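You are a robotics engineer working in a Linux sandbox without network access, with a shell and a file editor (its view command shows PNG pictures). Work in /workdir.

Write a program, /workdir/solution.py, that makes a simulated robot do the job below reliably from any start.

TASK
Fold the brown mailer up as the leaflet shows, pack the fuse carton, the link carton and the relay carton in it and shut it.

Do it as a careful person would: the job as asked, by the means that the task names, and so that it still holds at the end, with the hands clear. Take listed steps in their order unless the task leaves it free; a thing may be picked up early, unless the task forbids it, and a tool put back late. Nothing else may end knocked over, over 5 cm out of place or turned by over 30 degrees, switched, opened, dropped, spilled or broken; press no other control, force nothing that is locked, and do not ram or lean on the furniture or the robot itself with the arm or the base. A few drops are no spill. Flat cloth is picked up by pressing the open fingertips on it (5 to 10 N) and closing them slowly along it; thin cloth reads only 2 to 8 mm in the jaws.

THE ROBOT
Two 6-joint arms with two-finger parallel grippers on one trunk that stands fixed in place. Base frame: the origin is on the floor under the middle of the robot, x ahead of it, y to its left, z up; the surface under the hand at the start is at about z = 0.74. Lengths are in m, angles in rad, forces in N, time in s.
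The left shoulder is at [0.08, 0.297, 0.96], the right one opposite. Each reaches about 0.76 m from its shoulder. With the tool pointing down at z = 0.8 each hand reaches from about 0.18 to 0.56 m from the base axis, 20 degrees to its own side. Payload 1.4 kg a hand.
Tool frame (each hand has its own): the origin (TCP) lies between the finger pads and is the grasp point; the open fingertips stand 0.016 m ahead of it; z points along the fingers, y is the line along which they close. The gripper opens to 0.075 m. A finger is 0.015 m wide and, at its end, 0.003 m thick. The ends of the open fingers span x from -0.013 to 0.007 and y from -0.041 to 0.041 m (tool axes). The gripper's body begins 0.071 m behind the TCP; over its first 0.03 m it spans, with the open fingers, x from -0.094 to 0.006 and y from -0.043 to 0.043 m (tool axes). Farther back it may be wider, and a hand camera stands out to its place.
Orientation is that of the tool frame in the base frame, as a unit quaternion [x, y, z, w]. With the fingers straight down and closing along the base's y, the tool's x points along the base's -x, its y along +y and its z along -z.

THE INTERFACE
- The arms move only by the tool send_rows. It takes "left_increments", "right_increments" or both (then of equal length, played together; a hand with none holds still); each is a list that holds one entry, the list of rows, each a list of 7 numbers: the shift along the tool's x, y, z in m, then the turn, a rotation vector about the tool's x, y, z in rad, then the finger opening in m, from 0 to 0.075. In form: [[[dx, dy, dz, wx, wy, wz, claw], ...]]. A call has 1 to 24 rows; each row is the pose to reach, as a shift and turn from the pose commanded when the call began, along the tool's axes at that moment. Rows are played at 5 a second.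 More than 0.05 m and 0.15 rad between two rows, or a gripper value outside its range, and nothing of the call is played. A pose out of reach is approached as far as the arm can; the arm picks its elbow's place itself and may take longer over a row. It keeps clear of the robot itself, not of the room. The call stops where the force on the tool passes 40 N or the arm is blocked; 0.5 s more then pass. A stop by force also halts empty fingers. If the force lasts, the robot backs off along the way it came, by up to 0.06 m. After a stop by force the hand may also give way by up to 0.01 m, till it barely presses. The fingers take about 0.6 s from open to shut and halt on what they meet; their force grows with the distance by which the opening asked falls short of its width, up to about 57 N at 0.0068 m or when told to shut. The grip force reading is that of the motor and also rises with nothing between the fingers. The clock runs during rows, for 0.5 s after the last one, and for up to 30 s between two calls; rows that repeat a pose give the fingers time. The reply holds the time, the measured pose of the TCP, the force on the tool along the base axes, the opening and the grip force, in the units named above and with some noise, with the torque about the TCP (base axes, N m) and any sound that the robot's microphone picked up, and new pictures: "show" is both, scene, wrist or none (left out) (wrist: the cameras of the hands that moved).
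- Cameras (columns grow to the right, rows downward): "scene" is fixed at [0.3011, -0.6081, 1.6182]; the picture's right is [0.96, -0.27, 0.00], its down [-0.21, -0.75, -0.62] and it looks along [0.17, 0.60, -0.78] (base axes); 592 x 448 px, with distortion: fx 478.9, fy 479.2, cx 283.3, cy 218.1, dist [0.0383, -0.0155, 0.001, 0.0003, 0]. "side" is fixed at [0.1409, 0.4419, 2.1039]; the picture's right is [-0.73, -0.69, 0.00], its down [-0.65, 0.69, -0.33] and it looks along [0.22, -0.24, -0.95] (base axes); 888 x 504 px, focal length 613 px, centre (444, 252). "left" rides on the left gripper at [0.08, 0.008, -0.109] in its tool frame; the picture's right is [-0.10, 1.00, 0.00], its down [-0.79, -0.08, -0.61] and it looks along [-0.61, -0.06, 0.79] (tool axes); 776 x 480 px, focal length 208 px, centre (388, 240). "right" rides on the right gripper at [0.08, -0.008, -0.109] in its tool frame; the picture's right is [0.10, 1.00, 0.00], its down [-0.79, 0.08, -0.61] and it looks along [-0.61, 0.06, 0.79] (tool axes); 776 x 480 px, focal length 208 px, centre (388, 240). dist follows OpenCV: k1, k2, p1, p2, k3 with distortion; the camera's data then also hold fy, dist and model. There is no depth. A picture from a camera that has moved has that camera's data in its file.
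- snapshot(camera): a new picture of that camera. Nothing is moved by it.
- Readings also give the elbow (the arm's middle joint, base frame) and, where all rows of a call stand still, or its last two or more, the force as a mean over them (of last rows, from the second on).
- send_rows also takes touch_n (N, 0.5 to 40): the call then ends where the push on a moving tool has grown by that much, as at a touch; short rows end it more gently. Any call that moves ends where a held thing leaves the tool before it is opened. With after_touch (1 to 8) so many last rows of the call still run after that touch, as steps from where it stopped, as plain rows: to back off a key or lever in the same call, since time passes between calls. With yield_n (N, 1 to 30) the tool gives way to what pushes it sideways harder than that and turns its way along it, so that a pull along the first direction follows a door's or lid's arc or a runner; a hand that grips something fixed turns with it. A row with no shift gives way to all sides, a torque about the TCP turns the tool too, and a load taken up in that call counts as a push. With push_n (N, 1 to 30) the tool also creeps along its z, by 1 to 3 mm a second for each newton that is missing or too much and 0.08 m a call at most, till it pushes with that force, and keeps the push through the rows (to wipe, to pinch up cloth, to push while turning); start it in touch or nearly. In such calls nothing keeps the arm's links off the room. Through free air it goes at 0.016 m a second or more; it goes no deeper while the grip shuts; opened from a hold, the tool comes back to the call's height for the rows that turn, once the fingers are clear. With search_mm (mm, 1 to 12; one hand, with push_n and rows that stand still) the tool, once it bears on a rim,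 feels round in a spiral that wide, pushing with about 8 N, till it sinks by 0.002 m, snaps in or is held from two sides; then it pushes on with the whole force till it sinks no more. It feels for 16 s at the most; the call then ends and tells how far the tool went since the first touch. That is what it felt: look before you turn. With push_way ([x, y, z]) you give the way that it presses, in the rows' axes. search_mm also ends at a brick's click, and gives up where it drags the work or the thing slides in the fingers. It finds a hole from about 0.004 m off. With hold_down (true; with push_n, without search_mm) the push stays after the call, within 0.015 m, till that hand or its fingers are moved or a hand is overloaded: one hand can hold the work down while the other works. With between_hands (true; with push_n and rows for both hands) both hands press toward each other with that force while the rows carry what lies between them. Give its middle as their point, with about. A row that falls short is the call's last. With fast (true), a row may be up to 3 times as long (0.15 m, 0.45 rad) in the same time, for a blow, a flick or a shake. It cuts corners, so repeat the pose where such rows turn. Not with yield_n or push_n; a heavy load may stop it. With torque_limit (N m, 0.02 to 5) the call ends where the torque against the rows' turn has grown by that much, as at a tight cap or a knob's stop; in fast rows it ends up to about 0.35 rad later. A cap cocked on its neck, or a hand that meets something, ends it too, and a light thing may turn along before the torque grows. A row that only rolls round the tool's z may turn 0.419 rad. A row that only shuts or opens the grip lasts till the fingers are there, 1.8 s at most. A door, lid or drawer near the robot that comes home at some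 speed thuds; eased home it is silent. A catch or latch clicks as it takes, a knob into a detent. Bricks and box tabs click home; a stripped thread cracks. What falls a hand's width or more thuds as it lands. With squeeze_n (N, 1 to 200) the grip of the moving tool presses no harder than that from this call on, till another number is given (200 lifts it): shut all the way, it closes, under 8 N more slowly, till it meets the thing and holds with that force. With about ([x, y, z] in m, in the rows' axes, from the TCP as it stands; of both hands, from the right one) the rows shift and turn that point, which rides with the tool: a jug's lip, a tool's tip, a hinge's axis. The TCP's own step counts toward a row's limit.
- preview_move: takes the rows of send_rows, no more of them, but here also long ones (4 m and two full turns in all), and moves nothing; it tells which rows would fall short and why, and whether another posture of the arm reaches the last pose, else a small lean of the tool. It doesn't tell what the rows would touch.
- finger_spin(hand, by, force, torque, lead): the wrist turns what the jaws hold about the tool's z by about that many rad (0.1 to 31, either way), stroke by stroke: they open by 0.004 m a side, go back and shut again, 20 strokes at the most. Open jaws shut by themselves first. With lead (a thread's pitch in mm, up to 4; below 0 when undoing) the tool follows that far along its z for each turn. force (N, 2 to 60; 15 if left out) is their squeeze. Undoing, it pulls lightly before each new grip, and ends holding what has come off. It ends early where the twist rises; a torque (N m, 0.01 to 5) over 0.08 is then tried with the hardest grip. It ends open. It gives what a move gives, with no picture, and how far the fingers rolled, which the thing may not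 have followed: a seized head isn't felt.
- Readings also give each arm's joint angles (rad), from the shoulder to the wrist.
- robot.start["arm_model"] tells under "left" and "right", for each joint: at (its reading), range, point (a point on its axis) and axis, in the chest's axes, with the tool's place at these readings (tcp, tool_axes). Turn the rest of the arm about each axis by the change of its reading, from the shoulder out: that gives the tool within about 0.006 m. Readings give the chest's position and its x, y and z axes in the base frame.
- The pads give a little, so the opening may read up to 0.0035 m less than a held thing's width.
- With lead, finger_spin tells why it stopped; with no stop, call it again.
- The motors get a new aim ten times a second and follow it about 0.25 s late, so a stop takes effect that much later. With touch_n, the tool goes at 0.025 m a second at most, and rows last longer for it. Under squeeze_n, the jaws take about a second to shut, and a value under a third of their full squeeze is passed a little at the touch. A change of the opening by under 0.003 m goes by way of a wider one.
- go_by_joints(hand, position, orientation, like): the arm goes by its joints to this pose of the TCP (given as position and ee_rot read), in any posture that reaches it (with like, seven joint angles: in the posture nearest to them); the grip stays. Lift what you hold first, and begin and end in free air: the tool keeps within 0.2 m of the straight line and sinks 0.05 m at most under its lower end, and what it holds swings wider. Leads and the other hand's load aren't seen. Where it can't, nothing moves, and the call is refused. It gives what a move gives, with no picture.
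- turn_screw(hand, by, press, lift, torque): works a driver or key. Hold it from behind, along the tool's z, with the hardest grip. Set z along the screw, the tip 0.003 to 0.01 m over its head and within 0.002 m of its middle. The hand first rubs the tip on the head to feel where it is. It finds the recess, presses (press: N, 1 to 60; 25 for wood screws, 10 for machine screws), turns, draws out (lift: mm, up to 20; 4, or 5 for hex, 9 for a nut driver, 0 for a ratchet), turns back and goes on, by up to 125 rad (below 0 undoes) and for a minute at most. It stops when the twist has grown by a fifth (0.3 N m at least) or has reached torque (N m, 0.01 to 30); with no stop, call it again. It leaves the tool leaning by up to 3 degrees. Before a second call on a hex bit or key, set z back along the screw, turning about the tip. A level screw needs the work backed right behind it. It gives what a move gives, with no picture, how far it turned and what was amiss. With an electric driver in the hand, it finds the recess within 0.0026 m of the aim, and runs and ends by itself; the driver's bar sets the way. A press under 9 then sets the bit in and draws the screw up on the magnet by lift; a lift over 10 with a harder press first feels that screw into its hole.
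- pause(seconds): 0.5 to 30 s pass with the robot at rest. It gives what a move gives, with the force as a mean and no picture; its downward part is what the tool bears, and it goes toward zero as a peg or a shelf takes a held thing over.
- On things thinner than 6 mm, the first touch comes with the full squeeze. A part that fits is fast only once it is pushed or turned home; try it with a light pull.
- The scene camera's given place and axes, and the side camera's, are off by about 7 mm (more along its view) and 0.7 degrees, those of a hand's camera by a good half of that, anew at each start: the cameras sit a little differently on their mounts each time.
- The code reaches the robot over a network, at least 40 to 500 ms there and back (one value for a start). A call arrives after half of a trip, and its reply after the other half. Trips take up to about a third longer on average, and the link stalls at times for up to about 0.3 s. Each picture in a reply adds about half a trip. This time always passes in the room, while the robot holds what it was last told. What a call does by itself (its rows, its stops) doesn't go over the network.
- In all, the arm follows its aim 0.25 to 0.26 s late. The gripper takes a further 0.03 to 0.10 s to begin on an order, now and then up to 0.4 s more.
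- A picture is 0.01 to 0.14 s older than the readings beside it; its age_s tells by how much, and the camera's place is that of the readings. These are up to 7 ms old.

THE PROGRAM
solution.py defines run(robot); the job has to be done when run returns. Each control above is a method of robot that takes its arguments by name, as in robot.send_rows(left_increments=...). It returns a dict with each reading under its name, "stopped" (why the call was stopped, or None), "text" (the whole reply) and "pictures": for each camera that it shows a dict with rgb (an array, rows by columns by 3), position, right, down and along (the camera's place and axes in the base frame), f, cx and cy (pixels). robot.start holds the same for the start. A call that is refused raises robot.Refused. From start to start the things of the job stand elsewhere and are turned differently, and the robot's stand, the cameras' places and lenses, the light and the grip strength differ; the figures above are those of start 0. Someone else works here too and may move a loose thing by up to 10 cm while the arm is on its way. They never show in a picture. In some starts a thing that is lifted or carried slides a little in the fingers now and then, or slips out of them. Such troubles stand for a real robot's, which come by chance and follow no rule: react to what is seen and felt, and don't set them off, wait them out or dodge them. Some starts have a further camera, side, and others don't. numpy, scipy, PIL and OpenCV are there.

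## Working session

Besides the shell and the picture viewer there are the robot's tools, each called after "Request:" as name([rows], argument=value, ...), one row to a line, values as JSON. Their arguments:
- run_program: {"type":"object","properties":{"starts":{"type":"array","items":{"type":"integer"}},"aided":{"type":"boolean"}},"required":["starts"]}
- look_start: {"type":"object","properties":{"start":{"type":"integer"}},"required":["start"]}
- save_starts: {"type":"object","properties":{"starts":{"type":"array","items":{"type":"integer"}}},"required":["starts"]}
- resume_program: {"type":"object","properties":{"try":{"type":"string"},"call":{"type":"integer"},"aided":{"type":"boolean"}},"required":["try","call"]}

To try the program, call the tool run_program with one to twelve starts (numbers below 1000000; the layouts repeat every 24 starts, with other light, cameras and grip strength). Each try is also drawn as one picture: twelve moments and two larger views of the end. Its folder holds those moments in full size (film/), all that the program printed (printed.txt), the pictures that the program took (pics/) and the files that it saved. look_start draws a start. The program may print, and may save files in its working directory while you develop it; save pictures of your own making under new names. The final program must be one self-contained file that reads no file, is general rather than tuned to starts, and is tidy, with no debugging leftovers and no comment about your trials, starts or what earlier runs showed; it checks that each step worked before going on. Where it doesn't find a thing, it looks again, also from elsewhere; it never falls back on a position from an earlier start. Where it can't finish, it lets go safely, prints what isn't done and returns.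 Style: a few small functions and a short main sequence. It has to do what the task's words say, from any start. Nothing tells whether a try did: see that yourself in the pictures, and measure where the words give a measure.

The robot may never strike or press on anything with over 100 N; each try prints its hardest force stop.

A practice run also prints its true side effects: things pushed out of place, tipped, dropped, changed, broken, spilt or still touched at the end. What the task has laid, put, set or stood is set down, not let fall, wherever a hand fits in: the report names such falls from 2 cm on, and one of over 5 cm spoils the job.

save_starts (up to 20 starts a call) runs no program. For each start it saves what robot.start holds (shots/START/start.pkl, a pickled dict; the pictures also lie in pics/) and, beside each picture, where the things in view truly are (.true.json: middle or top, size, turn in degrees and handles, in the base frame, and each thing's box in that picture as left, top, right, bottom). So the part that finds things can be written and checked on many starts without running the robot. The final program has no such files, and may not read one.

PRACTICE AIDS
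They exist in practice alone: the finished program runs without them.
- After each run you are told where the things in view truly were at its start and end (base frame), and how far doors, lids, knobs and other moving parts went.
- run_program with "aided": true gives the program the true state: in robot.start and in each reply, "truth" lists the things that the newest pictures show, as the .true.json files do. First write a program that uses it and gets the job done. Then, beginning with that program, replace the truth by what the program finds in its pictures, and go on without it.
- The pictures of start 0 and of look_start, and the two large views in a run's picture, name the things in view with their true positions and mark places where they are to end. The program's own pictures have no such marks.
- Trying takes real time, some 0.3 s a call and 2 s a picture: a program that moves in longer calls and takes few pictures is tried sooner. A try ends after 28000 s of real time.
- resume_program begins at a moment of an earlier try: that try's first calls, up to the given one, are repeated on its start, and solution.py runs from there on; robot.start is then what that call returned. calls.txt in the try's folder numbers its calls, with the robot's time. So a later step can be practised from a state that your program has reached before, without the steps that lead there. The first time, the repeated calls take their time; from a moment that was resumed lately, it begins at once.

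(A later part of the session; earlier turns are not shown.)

```bash
cd /workdir; mkdir -p v; cat > /tmp/m.py <<'E'
import cv2,numpy as np
for k in range(2):
    ims=[]
    for s in range(12*k,12*k+12):
        im=cv2.imread(f'shots/{s}/pics/000_scene.png'); cv2.putText(im,str(s),(5,25),0,0.9,(0,0,255),2); ims.append(im)
    m=np.vstack([np.hstack(ims[i*4:i*4+4]) for i in range(3)])
    cv2.imwrite(f'v/m{k}.jpg',cv2.resize(m,None,fx=0.8,fy=0.8,interpolation=cv2.INTER_AREA))
E
python3 /tmp/m.py
```

```text
(no output)
```

View /workdir/v/m0.jpg

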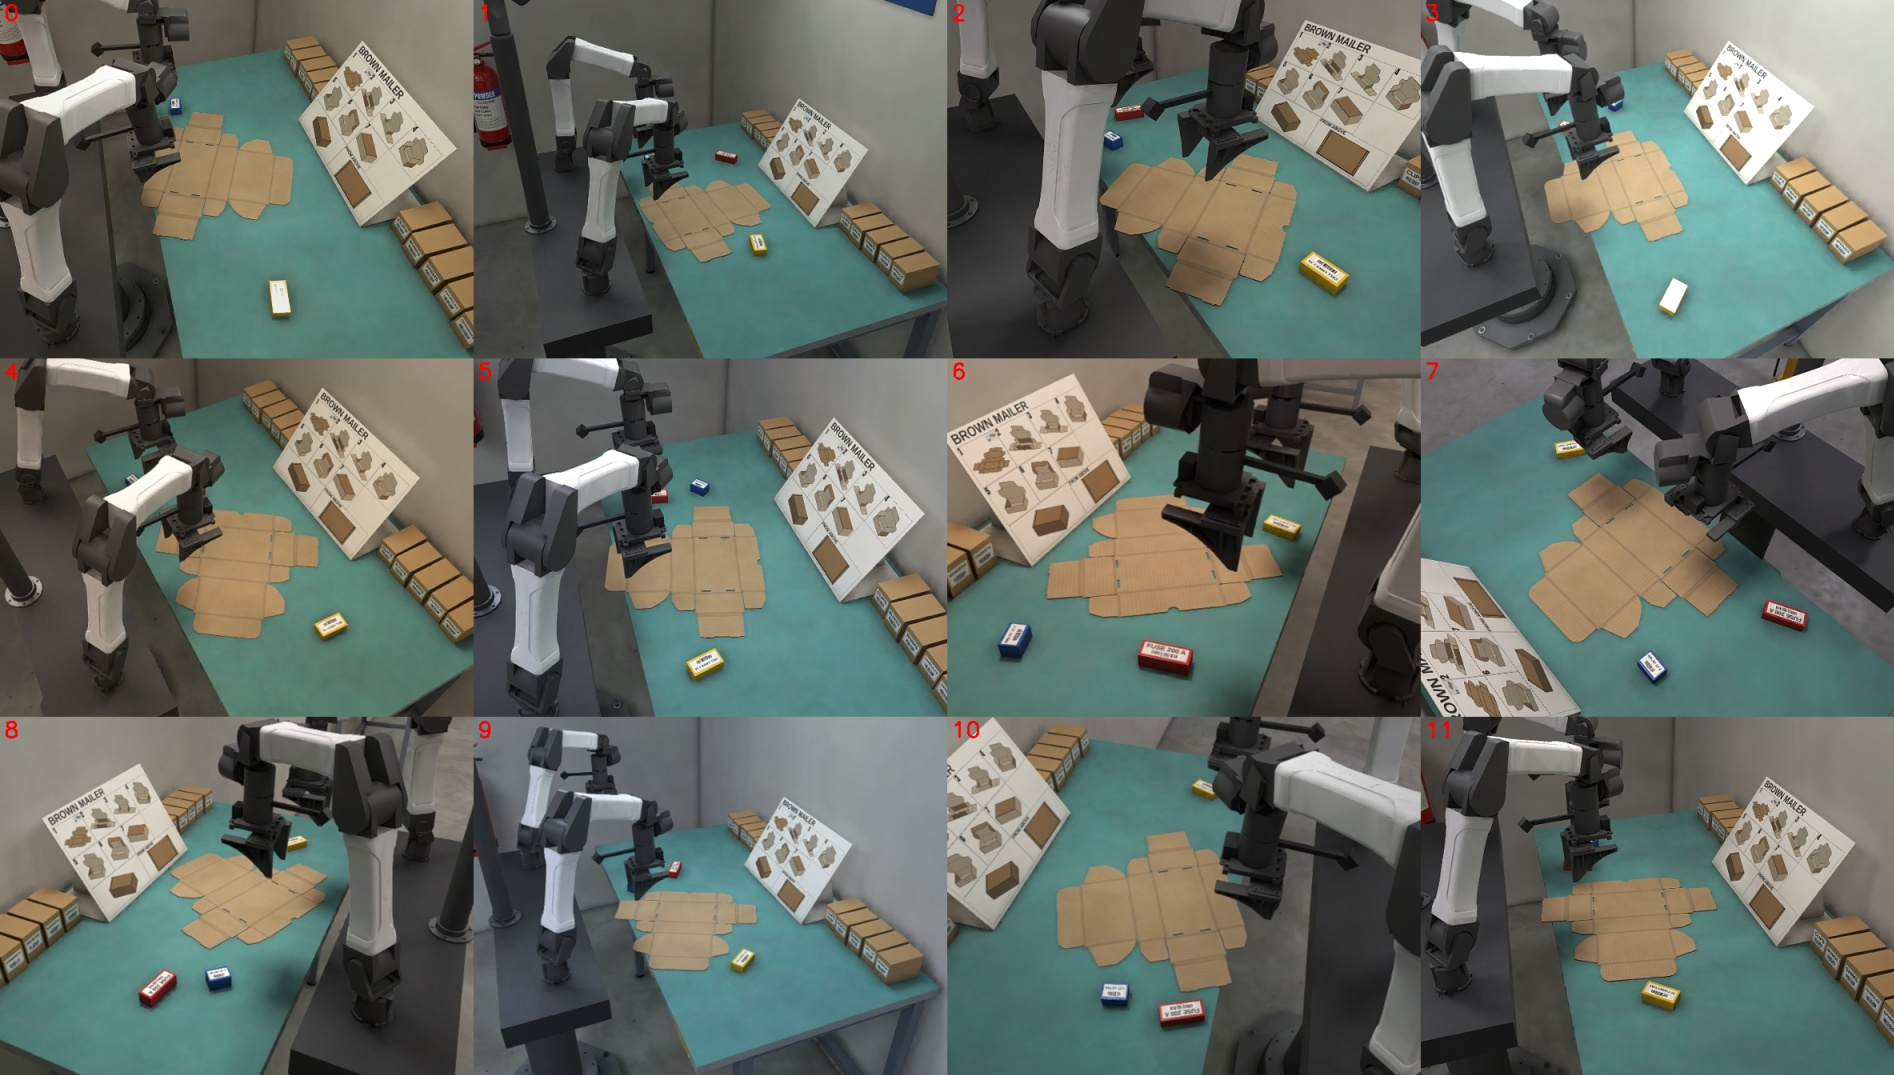

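View /workdir/v/m1.jpg

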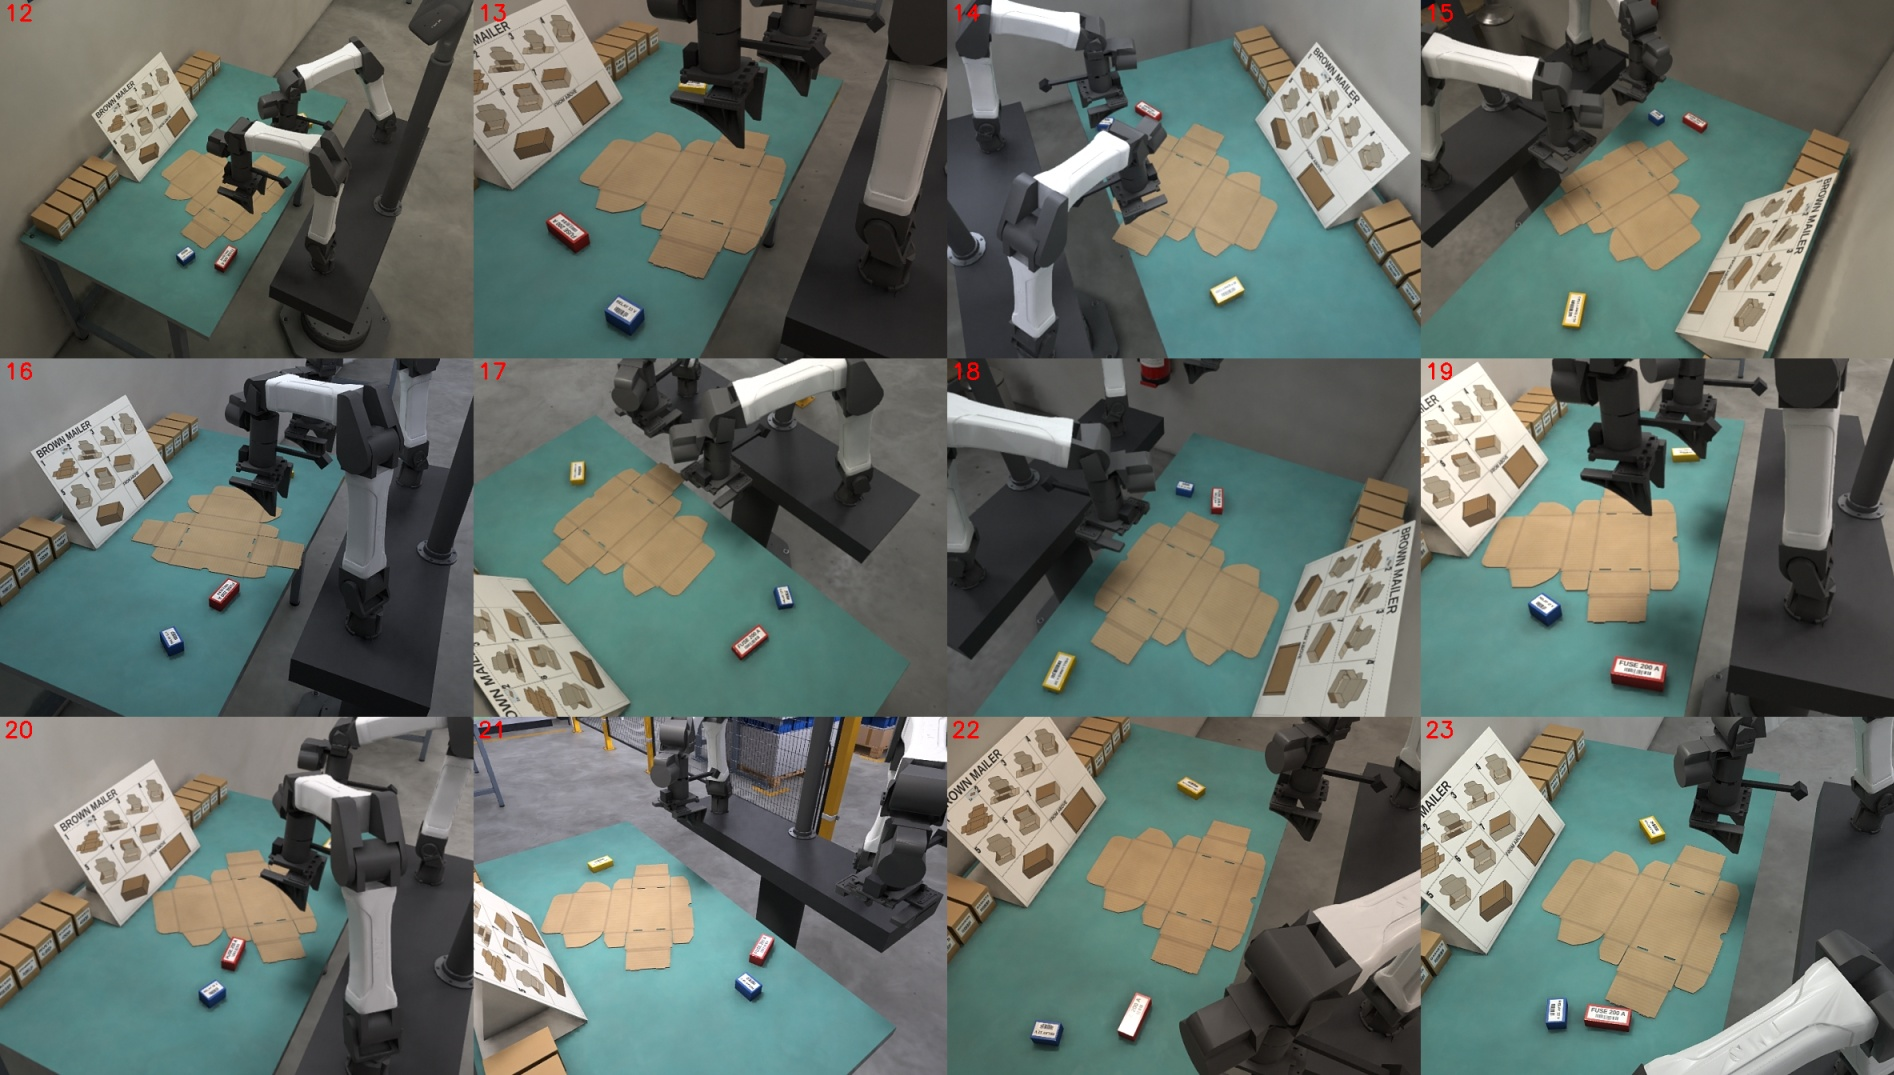

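```bash
cd /workdir; python3 -c "
import cv2,numpy as np
a=cv2.imread('shots/6/pics/000_scene.png')[10:270,0:240]
b=cv2.imread('shots/2/pics/000_scene.png')[10:270,352:592]
cv2.imwrite('v/a.jpg',cv2.resize(np.hstack([a,b]),None,fx=3.6,fy=3.6,interpolation=cv2.INTER_CUBIC))
"
```

```text
(no output)
```

View /workdir/v/a.jpg

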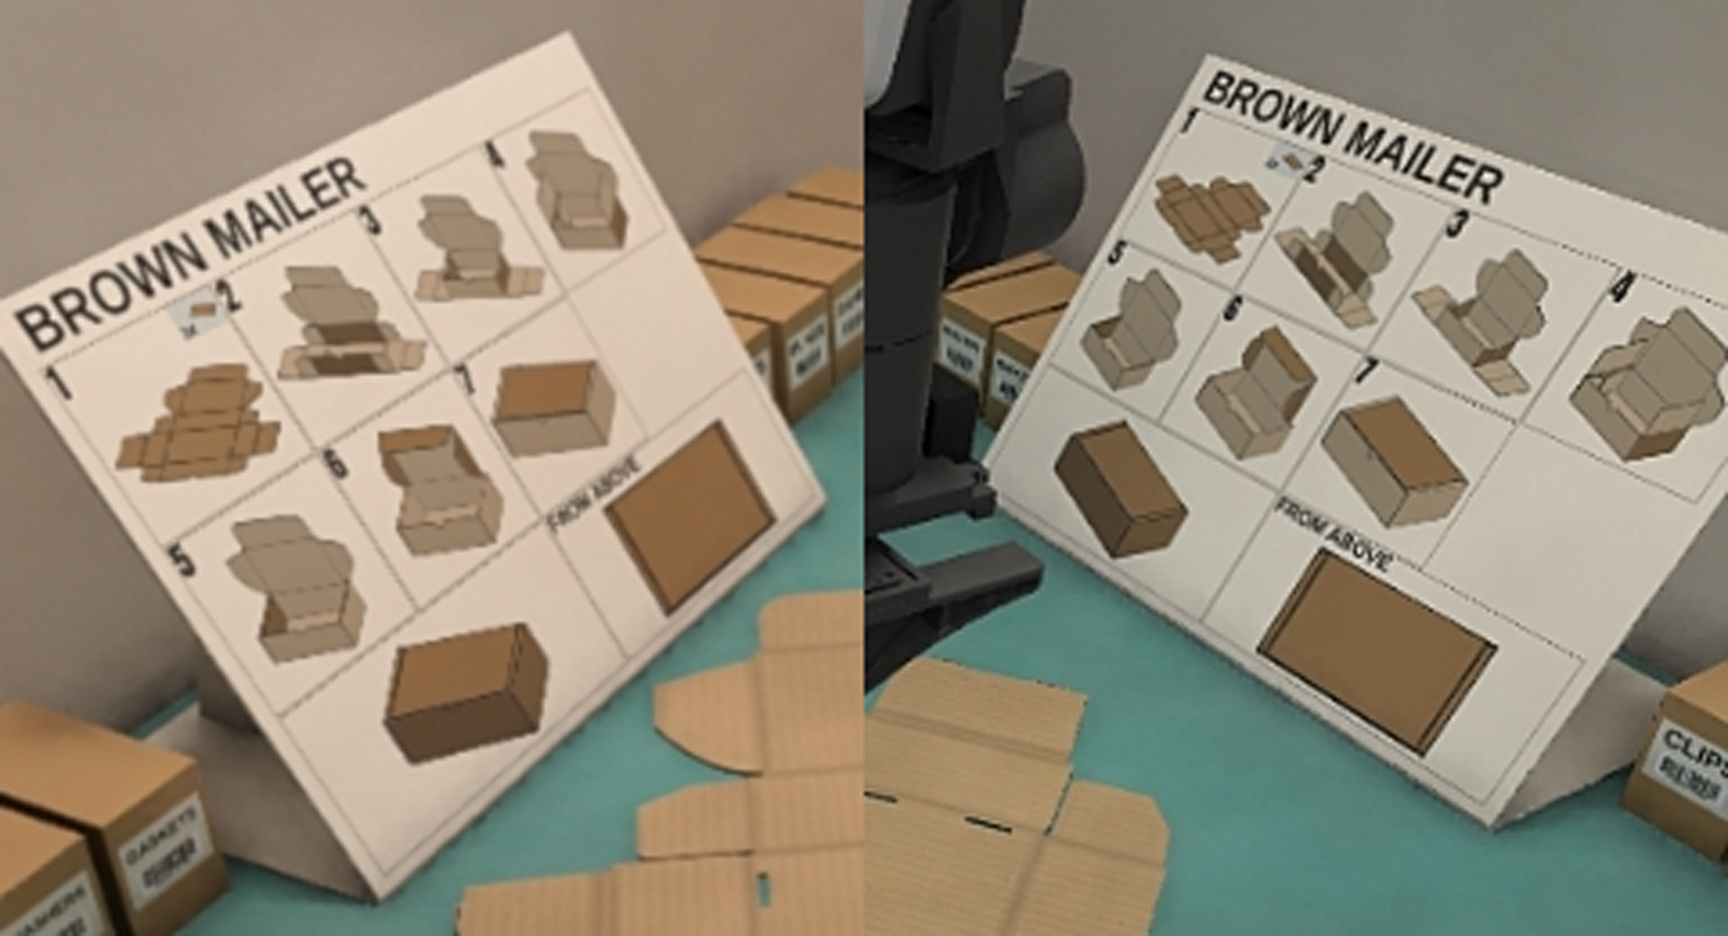

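```bash
cd /workdir; cat > solution.py <<'E'
import numpy as np, os, sys, time
from scipy.spatial.transform import Rotation as Rot
DOWN=np.array([[-1,0,0],[0,1,0],[0,0,-1.]])
class A:
    def __init__(s,robot):
        s.r=robot; s.last=robot.start
        s.p={h:np.array(s.last[h+'_position']) for h in('left','right')}
        s.R={h:Rot.from_quat(s.last[h+'_ee_rot']).as_matrix() for h in('left','right')}
        s.g={h:0.075 for h in s.p}
    def go(s,**kw):
        T={h:kw.pop(h) for h in('left','right') if h in kw}
        n=1
        for h,(p,R,g) in T.items():
            n=max(n,int(np.ceil(np.linalg.norm(p-s.p[h])/0.04)),int(np.ceil(Rot.from_matrix(s.R[h].T@R).magnitude()/0.13)))
        a={}
        for h,(p,R,g) in T.items():
            d=s.R[h].T@(p-s.p[h]); w=Rot.from_matrix(s.R[h].T@R).as_rotvec()
            a[h+'_increments']=[[[*map(float,d*i/n),*map(float,w*i/n),g] for i in range(1,n+1)]]
            s.p[h]=np.array(p,float); s.R[h]=R
        s.last=s.r.send_rows(**a,**kw)
        print(s.last['text'])
        return s.last
def E(yaw,pitch,roll=0):
    return Rot.from_euler('ZY',[yaw,-pitch],degrees=True).as_matrix()@DOWN@Rot.from_euler('z',roll,degrees=True).as_matrix()
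def run(robot):
    print(os.getcwd(),sys.version)
    print(robot.start.get('truth'))
    a=A(robot)
    a.go(left=([0.3,0.55,1.0],E(45,0),0.075),right=([0.3,-0.5,1.0],E(-45,0),0.075),show='scene')
    print(a.last.keys(),a.last['pictures'].keys())
    print(a.last.get('truth'))
    a.go(left=([0.68,0.1,0.93],E(-10,55),0.075),show='wrist')
    a.go(left=([0.74,0.1,0.99],E(-10,55),0.0),show='both')
    print(a.last.get('truth'))
    a.go(left=([0.4,0.12,1.05],E(-90,90,90),0.0),right=([0.4,0.0,1.05],E(20,70,0),0.0),show='both')
    r=robot.preview_move(left_increments=[[[0,0,0.5,0,0,0,0.0]]]); print(r)
E
```

```text
(no output)
```

Request:
run_program(starts=[22], aided=true)

```text
start 22: the program ran to its end; ended at 13 s after 5 calls; force stops 0; side effects: none; picture: runs/003_start22/film.png
truly, at the start (base frame, m): brown mailer middle [0.454, 0.046, 0.741], turned -89.0 degrees; fuse carton middle [0.479, 0.416, 0.754], turned -91.0 degrees; brown mailer inside top [0.458, 0.046, 0.743], turned -89.0 degrees; link carton middle [0.613, -0.283, 0.752], turned -21.0 degrees; relay carton middle [0.624, 0.507, 0.755], turned 13.0 degrees; brown mailer right front ear middle [0.367, -0.082, 0.741], turned to -0.0 degrees (shut 90.0, open 0.0); brown mailer front wall middle [0.364, 0.044, 0.741], turned to 0.0 degrees (shut 90.0, open 0.0); brown mailer right outer wall middle [0.456, -0.089, 0.741], turned to -0.0 degrees (shut 90.0, open 0.0); brown mailer right wall top middle [0.456, -0.124, 0.741], turned to 0.0 degrees (shut 90.0, open 0.0); brown mailer left front ear middle [0.363, 0.171, 0.741], turned to -0.0 degrees (shut 90.0, open 0.0); brown mailer right inner wall middle [0.457, -0.158, 0.741], turned to 0.0 degrees (shut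 90.0, open 0.0); brown mailer left outer wall middle [0.452, 0.181, 0.741], turned to -0.0 degrees (shut 90.0, open 0.0); brown mailer right back ear middle [0.545, -0.079, 0.741], turned to 0.0 degrees (shut 90.0, open 0.0); brown mailer back wall middle [0.545, 0.047, 0.741], turned to -0.0 degrees (shut 90.0, open 0.0); brown mailer left wall top middle [0.451, 0.216, 0.741], turned to 0.0 degrees (shut 90.0, open 0.0); brown mailer left inner wall middle [0.451, 0.25, 0.741], turned to 0.0 degrees (shut 90.0, open 0.0)
truly, at the end (base frame, m): brown mailer middle [0.454, 0.046, 0.741], turned -89.0 degrees; fuse carton middle [0.479, 0.416, 0.754], turned -91.0 degrees; brown mailer inside top [0.458, 0.046, 0.743], turned -89.0 degrees; link carton middle [0.613, -0.283, 0.752], turned -21.0 degrees; relay carton middle [0.624, 0.507, 0.755], turned 13.0 degrees; brown mailer left front ear middle [0.363, 0.171, 0.741], turned to -0.0 degrees (shut 90.0, open 0.0); brown mailer front wall middle [0.364, 0.044, 0.741], turned to 0.0 degrees (shut 90.0, open 0.0); brown mailer left outer wall middle [0.452, 0.181, 0.741], turned to -0.0 degrees (shut 90.0, open 0.0); brown mailer left wall top middle [0.451, 0.216, 0.741], turned to 0.0 degrees (shut 90.0, open 0.0); brown mailer left inner wall middle [0.451, 0.25, 0.741], turned to 0.0 degrees (shut 90.0, open 0.0); brown mailer left back ear middle [0.541, 0.173, 0.741], turned to 0.0 degrees (shut 90.0, open 0.0); brown mailer right front ear middle [0.367, -0.082, 0.741], turned to -0.0 degrees (shut 90.0, open 0.0); brown mailer back wall middle [0.545, 0.047, 0.741], turned to -0.0 degrees (shut 90.0, open 0.0); brown mailer right outer wall middle [0.456, -0.089, 0.741], turned to -0.0 degrees (shut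 90.0, open 0.0); brown mailer right wall top middle [0.456, -0.124, 0.741], turned to 0.0 degrees (shut 90.0, open 0.0); brown mailer right inner wall middle [0.457, -0.158, 0.741], turned to 0.0 degrees (shut 90.0, open 0.0)
truly, parts that move: brown mailer right front ear turns from 90 (shut) to 0 (open) degrees: -0 at the start, -0 to -0 on the way, -0 at the end; brown mailer front wall turns from 90 (shut) to 0 (open) degrees: 0 at the start, 0 to 0 on the way, 0 at the end; brown mailer right outer wall turns from 90 (shut) to 0 (open) degrees: -0 at the start, -0 to -0 on the way, -0 at the end; brown mailer right wall top turns from 90 (shut) to 0 (open) degrees: 0 at the start, 0 to 0 on the way, 0 at the end; brown mailer left front ear turns from 90 (shut) to 0 (open) degrees: -0 at the start, -0 to -0 on the way, -0 at the end; brown mailer right inner wall turns from 90 (shut) to 0 (open) degrees: 0 at the start, 0 to 0 on the way, 0 at the end; brown mailer left outer wall turns from 90 (shut) to 0 (open) degrees: -0 at the start, -0 to -0 on the way, -0 at the end; brown mailer right back ear turns from 90 (shut) to 0 (open) degrees: 0 at the start, 0 to 0 on the way, 0 at the end
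0.075, 0.04, 0.024], 'yaw': -21.0, 'tilt': 0, 'foot_top_z': [0.74, 0.764]}, {'name': 'relay carton', 'centre': [0.624, 0.507, 0.755], 'size': [0.05, 0.036, 0.03], 'yaw': 13.0, 'tilt': 0, 'foot_top_z': [0.74, 0.77]}, {'name': 'brown mailer left front ear', 'centre': [0.363, 0.171, 0.741], 'handles': [[0.366, 0.191, 0.741]], 'moves': 'turns', 'axis': [1.0, 0.02, 0.0], 'pivot': [0.361, 0.144, 0.741], 'now': -0.0, 'shut_open': [90.0, 0.0]}, {'name': 'brown mailer front wall', 'centre': [0.364, 0.044, 0.741], 'moves': 'turns', 'axis': [-0.02, 1.0, 0.0], 'pivot': [0.395, 0.045, 0.741], 'now': 0.0, 'shut_open': [90.0, 0.0]}, {'name': 'brown mailer left outer wall', 'centre': [0.452, 0.181, 0.741], 'moves': 'turns', 'axis': [1.0, 0.02, 0.0], 'pivot': [0.452, 0.149, 0.741], 'now': -0.0, 'shut_open': [90.0, 0.0]}, {'name': 'brown mailer left wall top', 'centre': [0.451, 0.216, 0.741], 'moves': 'turns', 'axis': [1.0, 0.02, 0.0], 'pivot': [0.451, 0.212, 0.741], 'now': 0.0, 'shut_open': [90.0, 0.0]}, {'name': 'brown mailer left inner wall', 'centre': [0.451, 0.25, 0.741], 'handles': [[0.45, 0.273, 0.741]], 'moves': 'turns', 'axis': [1.0, 0.02, 0.0], 'pivot': [0.451, 0.219, 0.741], 'now': 0.0, 'shut_open': [90.0, 0.0]}, {'name': 'brown mailer left back ear', 'centre': [0.541, 0.173, 0.741], 'handles': [[0.537, 0.194, 0.741]], 'moves': 'turns', 'axis': [1.0, 0.02, 0.0], 'pivot': [0.544, 0.147, 0.741], 'now': 0.0, 'shut_open': [90.0, 0.0]}, {'name': 'brown mailer right front ear', 'centre': [0.367, -0.082, 0.741], 'handles': [[0.371, -0.102, 0.741]], 'moves': 'turns', 'axis': [-1.0, -0.02, 0.0], 'pivot': [0.364, -0.056, 0.741], 'now': -0.0, 'shut_open': [90.0, 0.0]}, {'name': 'brown mailer back wall', 'centre': [0.545, 0.047, 0.741], 'moves': 'turns', 'axis': [0.02, -1.0, 0.0], 'pivot':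 [0.513, 0.047, 0.741], 'now': -0.0, 'shut_open': [90.0, 0.0]}, {'name': 'brown mailer right outer wall', 'centre': [0.456, -0.089, 0.741], 'moves': 'turns', 'axis': [-1.0, -0.02, 0.0], 'pivot': [0.455, -0.058, 0.741], 'now': -0.0, 'shut_open': [90.0, 0.0]}, {'name': 'brown mailer right wall top', 'centre': [0.456, -0.124, 0.741], 'moves': 'turns', 'axis': [-1.0, -0.02, 0.0], 'pivot': [0.456, -0.121, 0.741], 'now': 0.0, 'shut_open': [90.0, 0.0]}, {'name': 'brown mailer right inner wall', 'centre': [0.457, -0.158, 0.741], 'handles': [[0.457, -0.182, 0.741]], 'moves': 'turns', 'axis': [-1.0, -0.02, 0.0], 'pivot': [0.457, -0.127, 0.741], 'now': 0.0, 'shut_open': [90.0, 0.0]}], 'pictures': {}}
```

```bash
cd /workdir; ls -R runs/003_start22; cut -c1-400 runs/003_start22/printed.txt; cat runs/003_start22/calls.txt | cut -c1-200
```

```text
runs/003_start22:
calls.txt
film
film.png
pics
printed.txt
solution.py

runs/003_start22/film:
00_0s.png
01_0s.png
02_3s.png
03_3s.png
04_3s.png
05_8s.png
06_8s.png
07_13s.png
08_13s.png
09_13s.png
10_13s.png
11_13s.png

runs/003_start22/pics:
000_left.json
000_left.png
000_right.json
000_right.png
000_scene.json
000_scene.png
000_side.json
000_side.png
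001_scene.json
001_scene.png
002_left.json
002_left.png
003_left.json
003_left.png
003_scene.json
003_scene.png
004_left.json
004_left.png
004_right.json
004_right.png
004_scene.json
004_scene.png
/workdir/runs/003_start22 3.13.15 (main, Aug  5 2026, 12:25:43) [GCC 15.3.0]
[{'name': 'brown mailer', 'centre': [0.454, 0.046, 0.741], 'size': [0.206, 0.118, 0.003], 'yaw': -89.0, 'tilt': 0, 'foot_top_z': [0.74, 0.743]}, {'name': 'fuse carton', 'centre': [0.479, 0.416, 0.754], 'size': [0.085, 0.034, 0.028], 'yaw': -91.0, 'tilt': 0, 'foot_top_z': [0.74, 0.768]}, {'name': 'brown mailer inside', 'top': [0.458, 0.046, 0.743], 'size': [0.162, 0.091], 'yaw': -89.0}, {'name': 'l
clock: 3.0
left_position: [0.2992, 0.5495, 1.0004]
left_ee_rot: [-0.382, 0.924, 0.002, 0.001]
left_ft_force: [-3.8, -3.8, -3.1]
left_moment: [0.04, -0.05, -0.03]
left_finger_gap: 0.075
left_gripper_force: 0.0
left_joint angles: [-0.803, 0.476, 0.0, 1.15, 1.511, 1.574, -0.017]
left_elbow: [0.1574, 0.401, 1.197]
right_position: [0.2984, -0.4997, 1.0003]
right_ee_rot: [0.384, 0.923, 0.0, -0.002]
right_ft_force: [-3.3, 3.3, -2.9]
right_moment: [-0.04, -0.02, -0.03]
right_finger_gap: 0.0751
right_gripper_force: 0.0
right_joint angles: [-0.707, 0.33, 0.0, 1.36, 1.456, 1.573, 0.082]
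right_elbow: [0.1371, -0.3691, 1.2095]
left joints allow a turn about the tool's z of: [2.094, -2.094]
right joints allow a turn about the tool's z of: [2.094, -2.269]
chest position: [-0.0, 0.0, 0.96]
chest axes: [[1.0, 0.0, 0.0], [0.0, 1.0, 0.0], [0.0, 0.0, 1.0]]
dict_keys(['stopped', 'text', 'clock', 'left_position', 'left_ee_rot', 'left_ft_force', 'left_moment', 'left_finger_gap', 'left_gripper_force', 'left_joint angles', 'left_elbow', 'right_position', 'right_ee_rot', 'right_ft_force', 'right_moment', 'right_finger_gap', 'right_gripper_force', 'right_joint angles', 'right_elbow', "left joints allow a turn about the tool's z of", "right joints allow a t
[{'name': 'brown mailer', 'centre': [0.454, 0.046, 0.741], 'size': [0.206, 0.118, 0.003], 'yaw': -89.0, 'tilt': 0, 'foot_top_z': [0.74, 0.743]}, {'name': 'fuse carton', 'centre': [0.479, 0.416, 0.754], 'size': [0.085, 0.034, 0.028], 'yaw': -91.0, 'tilt': 0, 'foot_top_z': [0.74, 0.768]}, {'name': 'brown mailer inside', 'top': [0.458, 0.046, 0.743], 'size': [0.162, 0.091], 'yaw': -89.0}, {'name': 'l
clock: 6.7
left_position: [0.6801, 0.0998, 0.9279]
left_ee_rot: [0.077, 0.885, -0.04, 0.458]
left_ft_force: [-8.4, 2.9, -1.8]
left_moment: [-0.05, -0.01, 0.02]
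left_finger_gap: 0.075
left_gripper_force: 0.0
left_joint angles: [0.34, 0.925, 0.0, 0.949, 0.319, 1.705, 0.098]
left_elbow: [0.2775, 0.2232, 1.1204]
right_position: [0.2982, -0.5002, 1.0003]
right_ee_rot: [0.384, 0.923, 0.0, -0.001]
right_ft_force: [-0.3, 0.7, -0.4]
right_moment: [0.01, -0.01, -0.04]
right_finger_gap: 0.0751
right_gripper_force: 0.1
right_joint angles: [-0.709, 0.33, 0.0, 1.36, 1.456, 1.573, 0.08]
right_elbow: [0.1371, -0.3691, 1.2095]
left joints allow a turn about the tool's z of: [2.094, -1.92]
chest position: [-0.0, 0.0, 0.96]
chest axes: [[1.0, 0.0, -0.0001], [0.0, 1.0, 0.0], [0.0001, 0.0, 1.0]]
clock: 8.3
left_position: [0.7061, 0.1005, 0.9533]
left_ee_rot: [0.076, 0.886, -0.039, 0.455]
left_ft_force: [4.3, -1.1, -1.6]
left_moment: [0.04, 0.02, 0.05]
left_finger_gap: 0.0
left_gripper_force: 45.1
left_joint angles: [0.325, 1.204, 0.0, 0.309, 0.684, 1.695, 0.089]
left_elbow: [0.3134, 0.2168, 1.0556]
left hand out of reach, approached as far as the arm can: row 2 (row 2: the arm is stretched; short by 0.018 m and 0.0 rad)
right_position: [0.2984, -0.5, 1.0003]
right_ee_rot: [0.384, 0.923, 0.0, -0.001]
right_ft_force: [-0.2, 0.1, -0.1]
right_moment: [-0.01, 0.01, 0.0]
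right_finger_gap: 0.0751
right_gripper_force: 0.0
right_joint angles: [-0.709, 0.33, 0.0, 1.36, 1.456, 1.573, 0.08]
right_elbow: [0.1371, -0.3691, 1.2095]
left joints allow a turn about the tool's z of: [0.698, -1.92]
chest position: [-0.0, 0.0, 0.96]
chest axes: [[1.0, 0.0, 0.0], [0.0, 1.0, 0.0], [0.0, 0.0, 1.0]]
[{'name': 'brown mailer', 'centre': [0.454, 0.046, 0.741], 'size': [0.206, 0.118, 0.003], 'yaw': -89.0, 'tilt': 0, 'foot_top_z': [0.74, 0.743]}, {'name': 'fuse carton', 'centre': [0.479, 0.416, 0.754], 'size': [0.085, 0.034, 0.028], 'yaw': -91.0, 'tilt': 0, 'foot_top_z': [0.74, 0.768]}, {'name': 'brown mailer inside', 'top': [0.458, 0.046, 0.743], 'size': [0.162, 0.091], 'yaw': -89.0}, {'name': 'l
clock: 12.8
left_position: [0.3683, 0.1204, 1.0168]
left_ee_rot: [0.707, 0.0, 0.003, 0.708]
left_ft_force: [1.1, -0.2, -1.2]
left_moment: [0.01, -0.01, 0.01]
left_finger_gap: 0.0
left_gripper_force: 45.2
left_joint angles: [0.051, 0.112, 0.0, 2.677, -1.264, 0.052, -1.531]
left_elbow: [0.1099, 0.2957, 1.223]
right_position: [0.4009, -0.0005, 1.0503]
right_ee_rot: [-0.14, 0.807, 0.102, 0.565]
right_ft_force: [1.0, 2.6, 2.1]
right_moment: [-0.02, 0.02, -0.07]
right_finger_gap: 0.0002
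right_gripper_force: 44.4
right_joint angles: [0.878, -0.038, 0.0, 2.037, -0.03, 2.063, 0.201]
right_elbow: [0.0648, -0.2932, 1.2243]
left joints allow a turn about the tool's z of: [0.524, -3.84]
right joints allow a turn about the tool's z of: [1.745, -2.269]
chest position: [-0.0, 0.0, 0.96]
chest axes: [[1.0, 0.0, 0.0], [0.0, 1.0, 0.0], [0.0, 0.0, 1.0]]
{'stopped': None, 'text': 'left hand would fall short: row 1 (row 1: the arm would meet the other arm; short by 0.259 m and 0.0 rad; no clear posture reaches the last pose from here; it does with the tool turned by [-0.367, 0.0, 0.367] rad about the base axes)', 'left hand would fall short': 'row 1 (row 1: the arm would meet the other arm; short by 0.259 m and 0.0 rad; no clear posture reaches the
1 3.0 s send_rows
2 6.7 s send_rows
3 8.3 s send_rows
4 12.8 s send_rows
5 13.0 s preview_move
```

View /workdir/runs/003_start22/film.png

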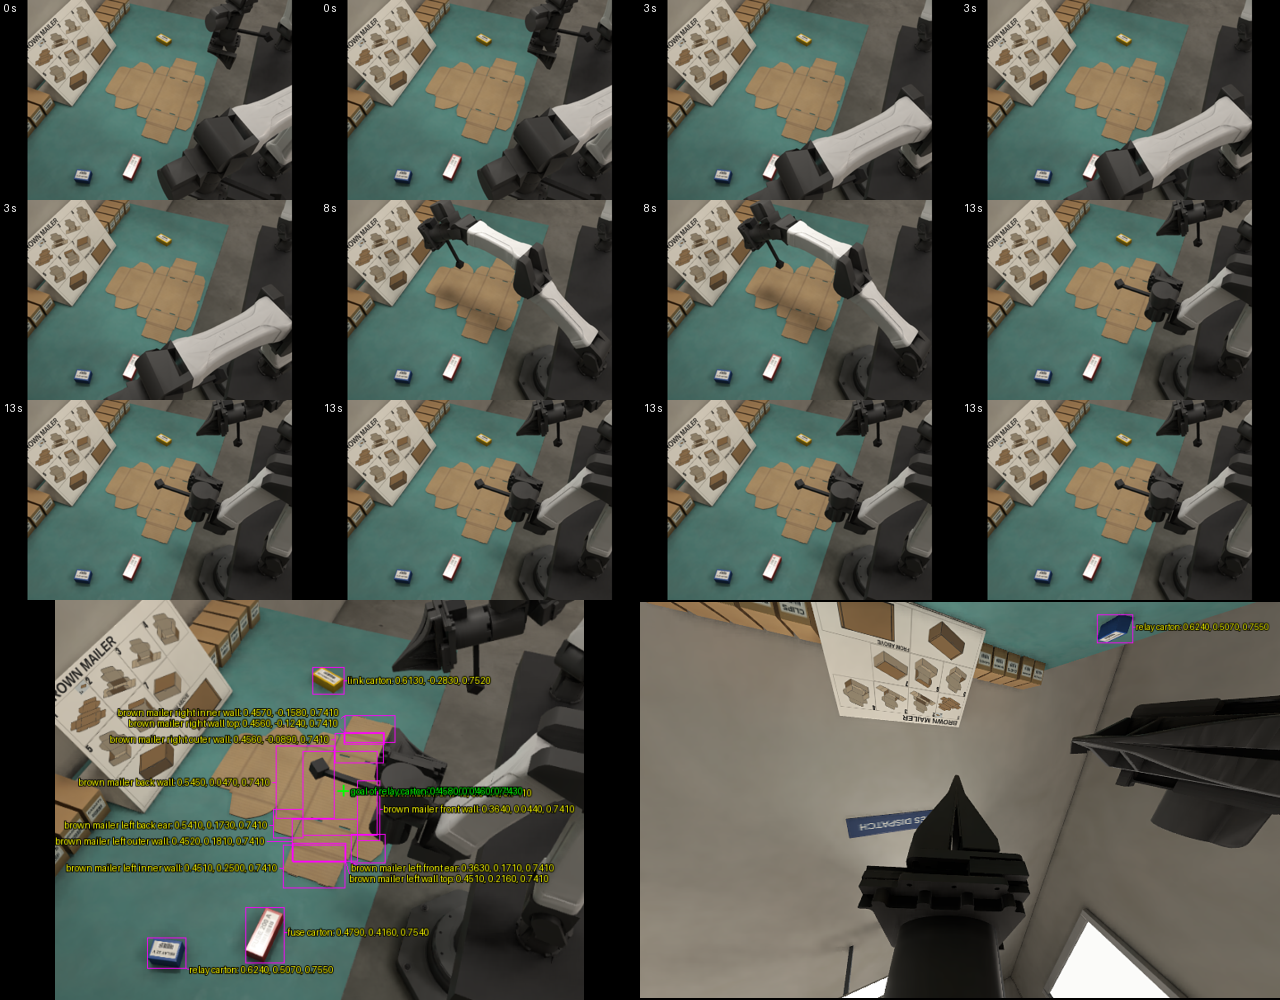

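```bash
cd /workdir; python3 -c "
import cv2,numpy as np
a=cv2.imread('runs/003_start22/pics/003_left.png')[::-1,::-1]
cv2.imwrite('v/a.jpg',cv2.resize(a[130:480,130:650],None,fx=3,fy=3,interpolation=cv2.INTER_CUBIC))
"
```

```text
(no output)
```

View /workdir/v/a.jpg

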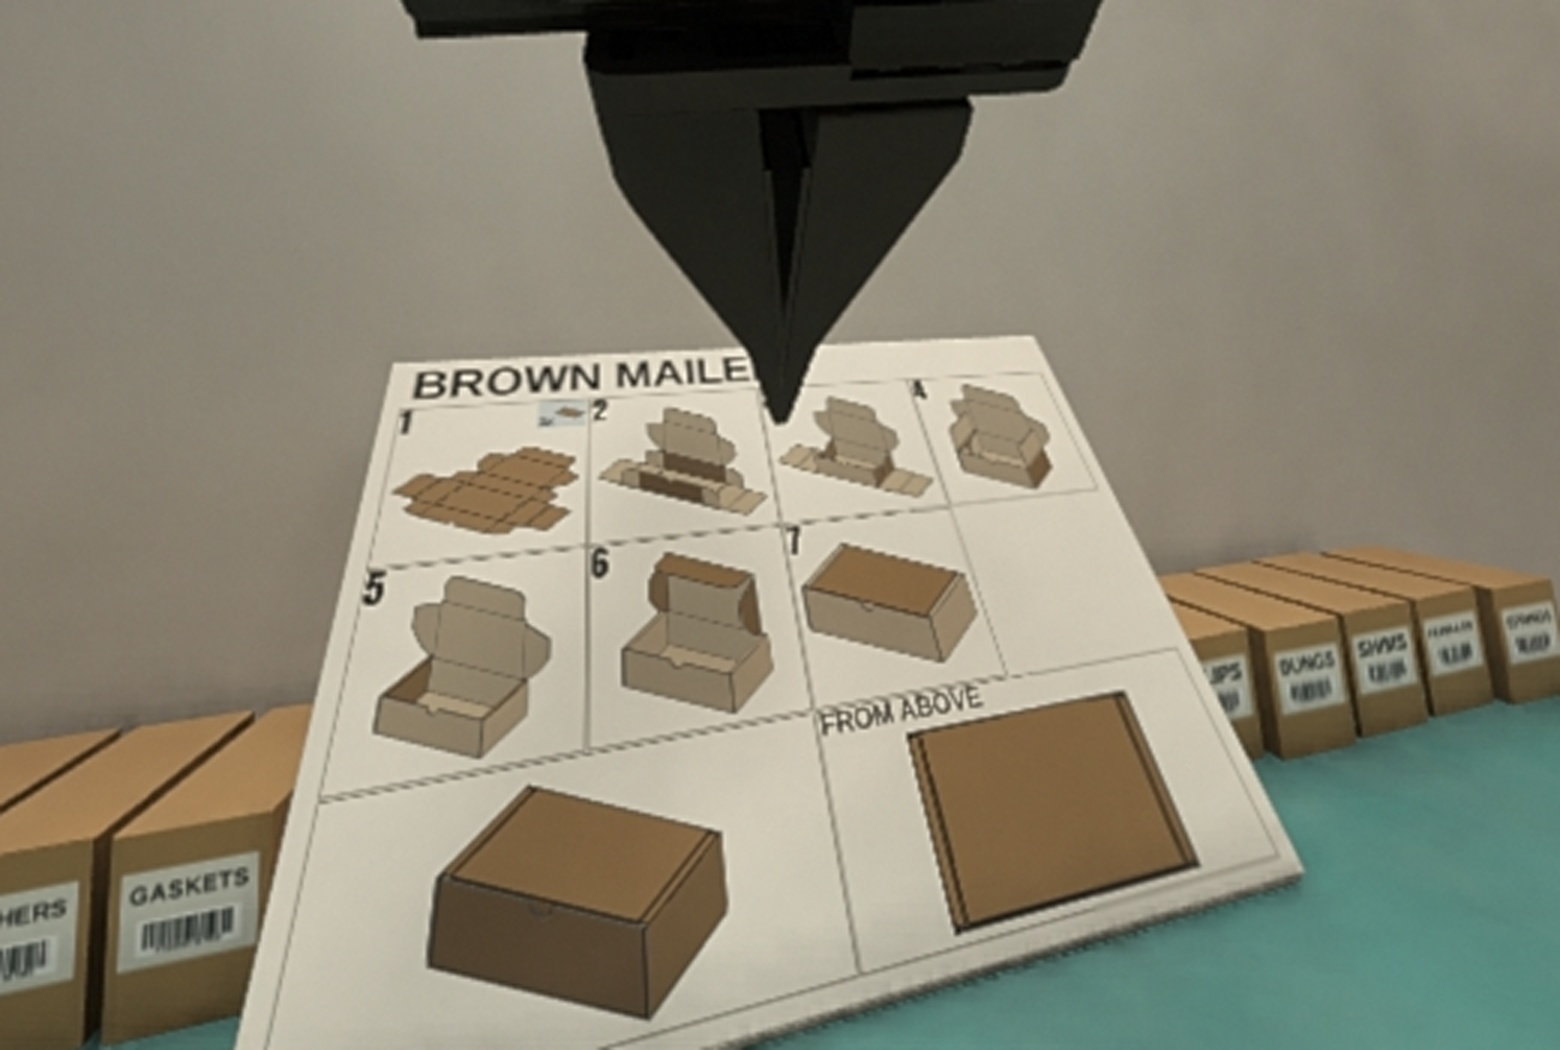

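```bash
cd /workdir; python3 - <<'E'
import re
s=open('solution.py').read()
s=s[:s.index('def run')].replace("        print(s.last['text'])\n","        print([ (k,v) for k,v in s.last.items() if 'position' in k or 'reach' in k or k=='stopped'])\n")
s+='''
def run(robot):
    import pickle
    a=A(robot); L=[]
    def go(**k):
        r=a.go(**k); L.append({q:v for q,v in r.items() if q!='pictures'})
    go(left=([0.3,0.55,1.0],E(45,0),0.0),right=([0.45,-0.08,0.80],E(0,20),0.0),show='both')
    go(right=([0.58,-0.08,0.80],E(0,25),0.0),show='both')
    go(right=([0.70,-0.06,0.80],E(0,40),0.0),show='both')
    go(right=([0.68,0.03,0.92],E(0,50),0.0),show='both')
    go(right=([0.45,0.05,0.80],E(0,20),0.0),show='both')
    go(right=([0.40,-0.05,0.9],E(0,0),0.0),left=([0.4,0.05,1.02],E(-90,80),0.0),show='both')
    go(right=([0.40,-0.05,0.9],E(-50,0),0.0),left=([0.4,0.05,1.02],E(-90,80),0.075),show='both')
    go(right=([0.40,-0.1,0.9],E(90,0),0.04),left=([0.4,0.05,1.02],E(-90,80),0.075),show='both')
    pickle.dump(L,open('log.pkl','wb'))
'''
open('solution.py','w').write(s)
E
```

```text
(no output)
```

Request:
run_program(starts=[22])

```text
start 22: the program ran to its end; ended at 19 s after 8 calls; force stops 0; side effects: none; picture: runs/004_start22/film.png
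truly, at the start (base frame, m): brown mailer middle [0.454, 0.046, 0.741], turned -89.0 degrees; fuse carton middle [0.479, 0.416, 0.754], turned -91.0 degrees; brown mailer inside top [0.458, 0.046, 0.743], turned -89.0 degrees; link carton middle [0.613, -0.283, 0.752], turned -21.0 degrees; relay carton middle [0.624, 0.507, 0.755], turned 13.0 degrees; brown mailer right front ear middle [0.367, -0.082, 0.741], turned to -0.0 degrees (shut 90.0, open 0.0); brown mailer front wall middle [0.364, 0.044, 0.741], turned to 0.0 degrees (shut 90.0, open 0.0); brown mailer right outer wall middle [0.456, -0.089, 0.741], turned to -0.0 degrees (shut 90.0, open 0.0); brown mailer right wall top middle [0.456, -0.124, 0.741], turned to 0.0 degrees (shut 90.0, open 0.0); brown mailer left front ear middle [0.363, 0.171, 0.741], turned to -0.0 degrees (shut 90.0, open 0.0); brown mailer right inner wall middle [0.457, -0.158, 0.741], turned to 0.0 degrees (shut 90.0, open 0.0); brown mailer left outer wall middle [0.452, 0.181, 0.741], turned to -0.0 degrees (shut 90.0, open 0.0); brown mailer right back ear middle [0.545, -0.079, 0.741], turned to 0.0 degrees (shut 90.0, open 0.0); brown mailer back wall middle [0.545, 0.047, 0.741], turned to -0.0 degrees (shut 90.0, open 0.0); brown mailer left wall top middle [0.451, 0.216, 0.741], turned to 0.0 degrees (shut 90.0, open 0.0); brown mailer left inner wall middle [0.451, 0.25, 0.741], turned to 0.0 degrees (shut 90.0, open 0.0)
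truly, at the end (base frame, m): brown mailer middle [0.454, 0.046, 0.741], turned -89.0 degrees; fuse carton middle [0.479, 0.416, 0.754], turned -91.0 degrees; brown mailer inside top [0.458, 0.046, 0.743], turned -89.0 degrees; link carton middle [0.613, -0.283, 0.752], turned -21.0 degrees; relay carton middle [0.624, 0.507, 0.755], turned 13.0 degrees; brown mailer right front ear middle [0.367, -0.082, 0.741], turned to -0.0 degrees (shut 90.0, open 0.0); brown mailer right inner wall middle [0.457, -0.158, 0.741], turned to 0.0 degrees (shut 90.0, open 0.0); brown mailer right wall top middle [0.456, -0.124, 0.741], turned to 0.0 degrees (shut 90.0, open 0.0); brown mailer right outer wall middle [0.456, -0.089, 0.741], turned to -0.0 degrees (shut 90.0, open 0.0); brown mailer right back ear middle [0.545, -0.079, 0.741], turned to 0.0 degrees (shut 90.0, open 0.0); brown mailer front wall middle [0.364, 0.044, 0.741], turned to 0.0 degrees (shut 90.0, open 0.0); brown mailer left front ear middle [0.363, 0.171, 0.741], turned to -0.0 degrees (shut 90.0, open 0.0); brown mailer left outer wall middle [0.452, 0.181, 0.741], turned to -0.0 degrees (shut 90.0, open 0.0); brown mailer back wall middle [0.545, 0.047, 0.741], turned to -0.0 degrees (shut 90.0, open 0.0); brown mailer left wall top middle [0.451, 0.216, 0.741], turned to 0.0 degrees (shut 90.0, open 0.0); brown mailer right lid wing middle [0.636, -0.067, 0.741], turned to 0.0 degrees (shut 90.0, open 0.0)
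truly, parts that move: brown mailer right front ear turns from 90 (shut) to 0 (open) degrees: -0 at the start, -0 to -0 on the way, -0 at the end; brown mailer front wall turns from 90 (shut) to 0 (open) degrees: 0 at the start, 0 to 0 on the way, 0 at the end; brown mailer right outer wall turns from 90 (shut) to 0 (open) degrees: -0 at the start, -0 to -0 on the way, -0 at the end; brown mailer right wall top turns from 90 (shut) to 0 (open) degrees: 0 at the start, 0 to 0 on the way, 0 at the end; brown mailer left front ear turns from 90 (shut) to 0 (open) degrees: -0 at the start, -0 to -0 on the way, -0 at the end; brown mailer right inner wall turns from 90 (shut) to 0 (open) degrees: 0 at the start, 0 to 0 on the way, 0 at the end; brown mailer left outer wall turns from 90 (shut) to 0 (open) degrees: -0 at the start, -0 to -0 on the way, -0 at the end; brown mailer right back ear turns from 90 (shut) to 0 (open) degrees: 0 at the start, 0 to 0 on the way, 0 at the end
[('stopped', None), ('left_position', [0.3001, 0.5489, 0.9985]), ('right_position', [0.4482, -0.0794, 0.8007]), ('chest position', [-0.0, 0.0, 0.96])]
[('stopped', None), ('left_position', [0.3002, 0.5489, 0.9986]), ('right_position', [0.5766, -0.0802, 0.8002]), ('chest position', [-0.0, 0.0, 0.96])]
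[('stopped', None), ('left_position', [0.3002, 0.549, 0.9986]), ('right_position', [0.6215, -0.074, 0.7922]), ('right hand out of reach, approached as far as the arm can', 'row 2 (row 2: the arm is stretched; short by 0.012 m and 0.017 rad)'), ('chest position', [-0.0, 0.0, 0.96])]
[('stopped', None), ('left_position', [0.3001, 0.5491, 0.9986]), ('right_position', [0.6205, -0.0593, 0.8139]), ('right hand out of reach, approached as far as the arm can', 'row 1 (row 1: the arm is stretched; short by 0.01 m and 0.0 rad)'), ('chest position', [-0.0, 0.0, 0.96])]
[('stopped', None), ('left_position', [0.3002, 0.549, 0.9986]), ('right_position', [0.3757, -0.0359, 0.7726]), ('chest position', [-0.0, 0.0, 0.96])]
[('stopped', None), ('left_position', [0.3994, 0.0512, 1.018]), ('right_position', [0.3531, -0.1362, 0.8824]), ('chest position', [-0.0, 0.0, 0.96])]
[('stopped', None), ('left_position', [0.3997, 0.0512, 1.018]), ('right_position', [0.3522, -0.136, 0.8837]), ('chest position', [-0.0, 0.0, 0.96])]
[('stopped', None), ('left_position', [0.3997, 0.0511, 1.0181]), ('right_position', [0.3524, -0.1858, 0.8825]), ('chest position', [-0.0, 0.0, 0.96])]
```

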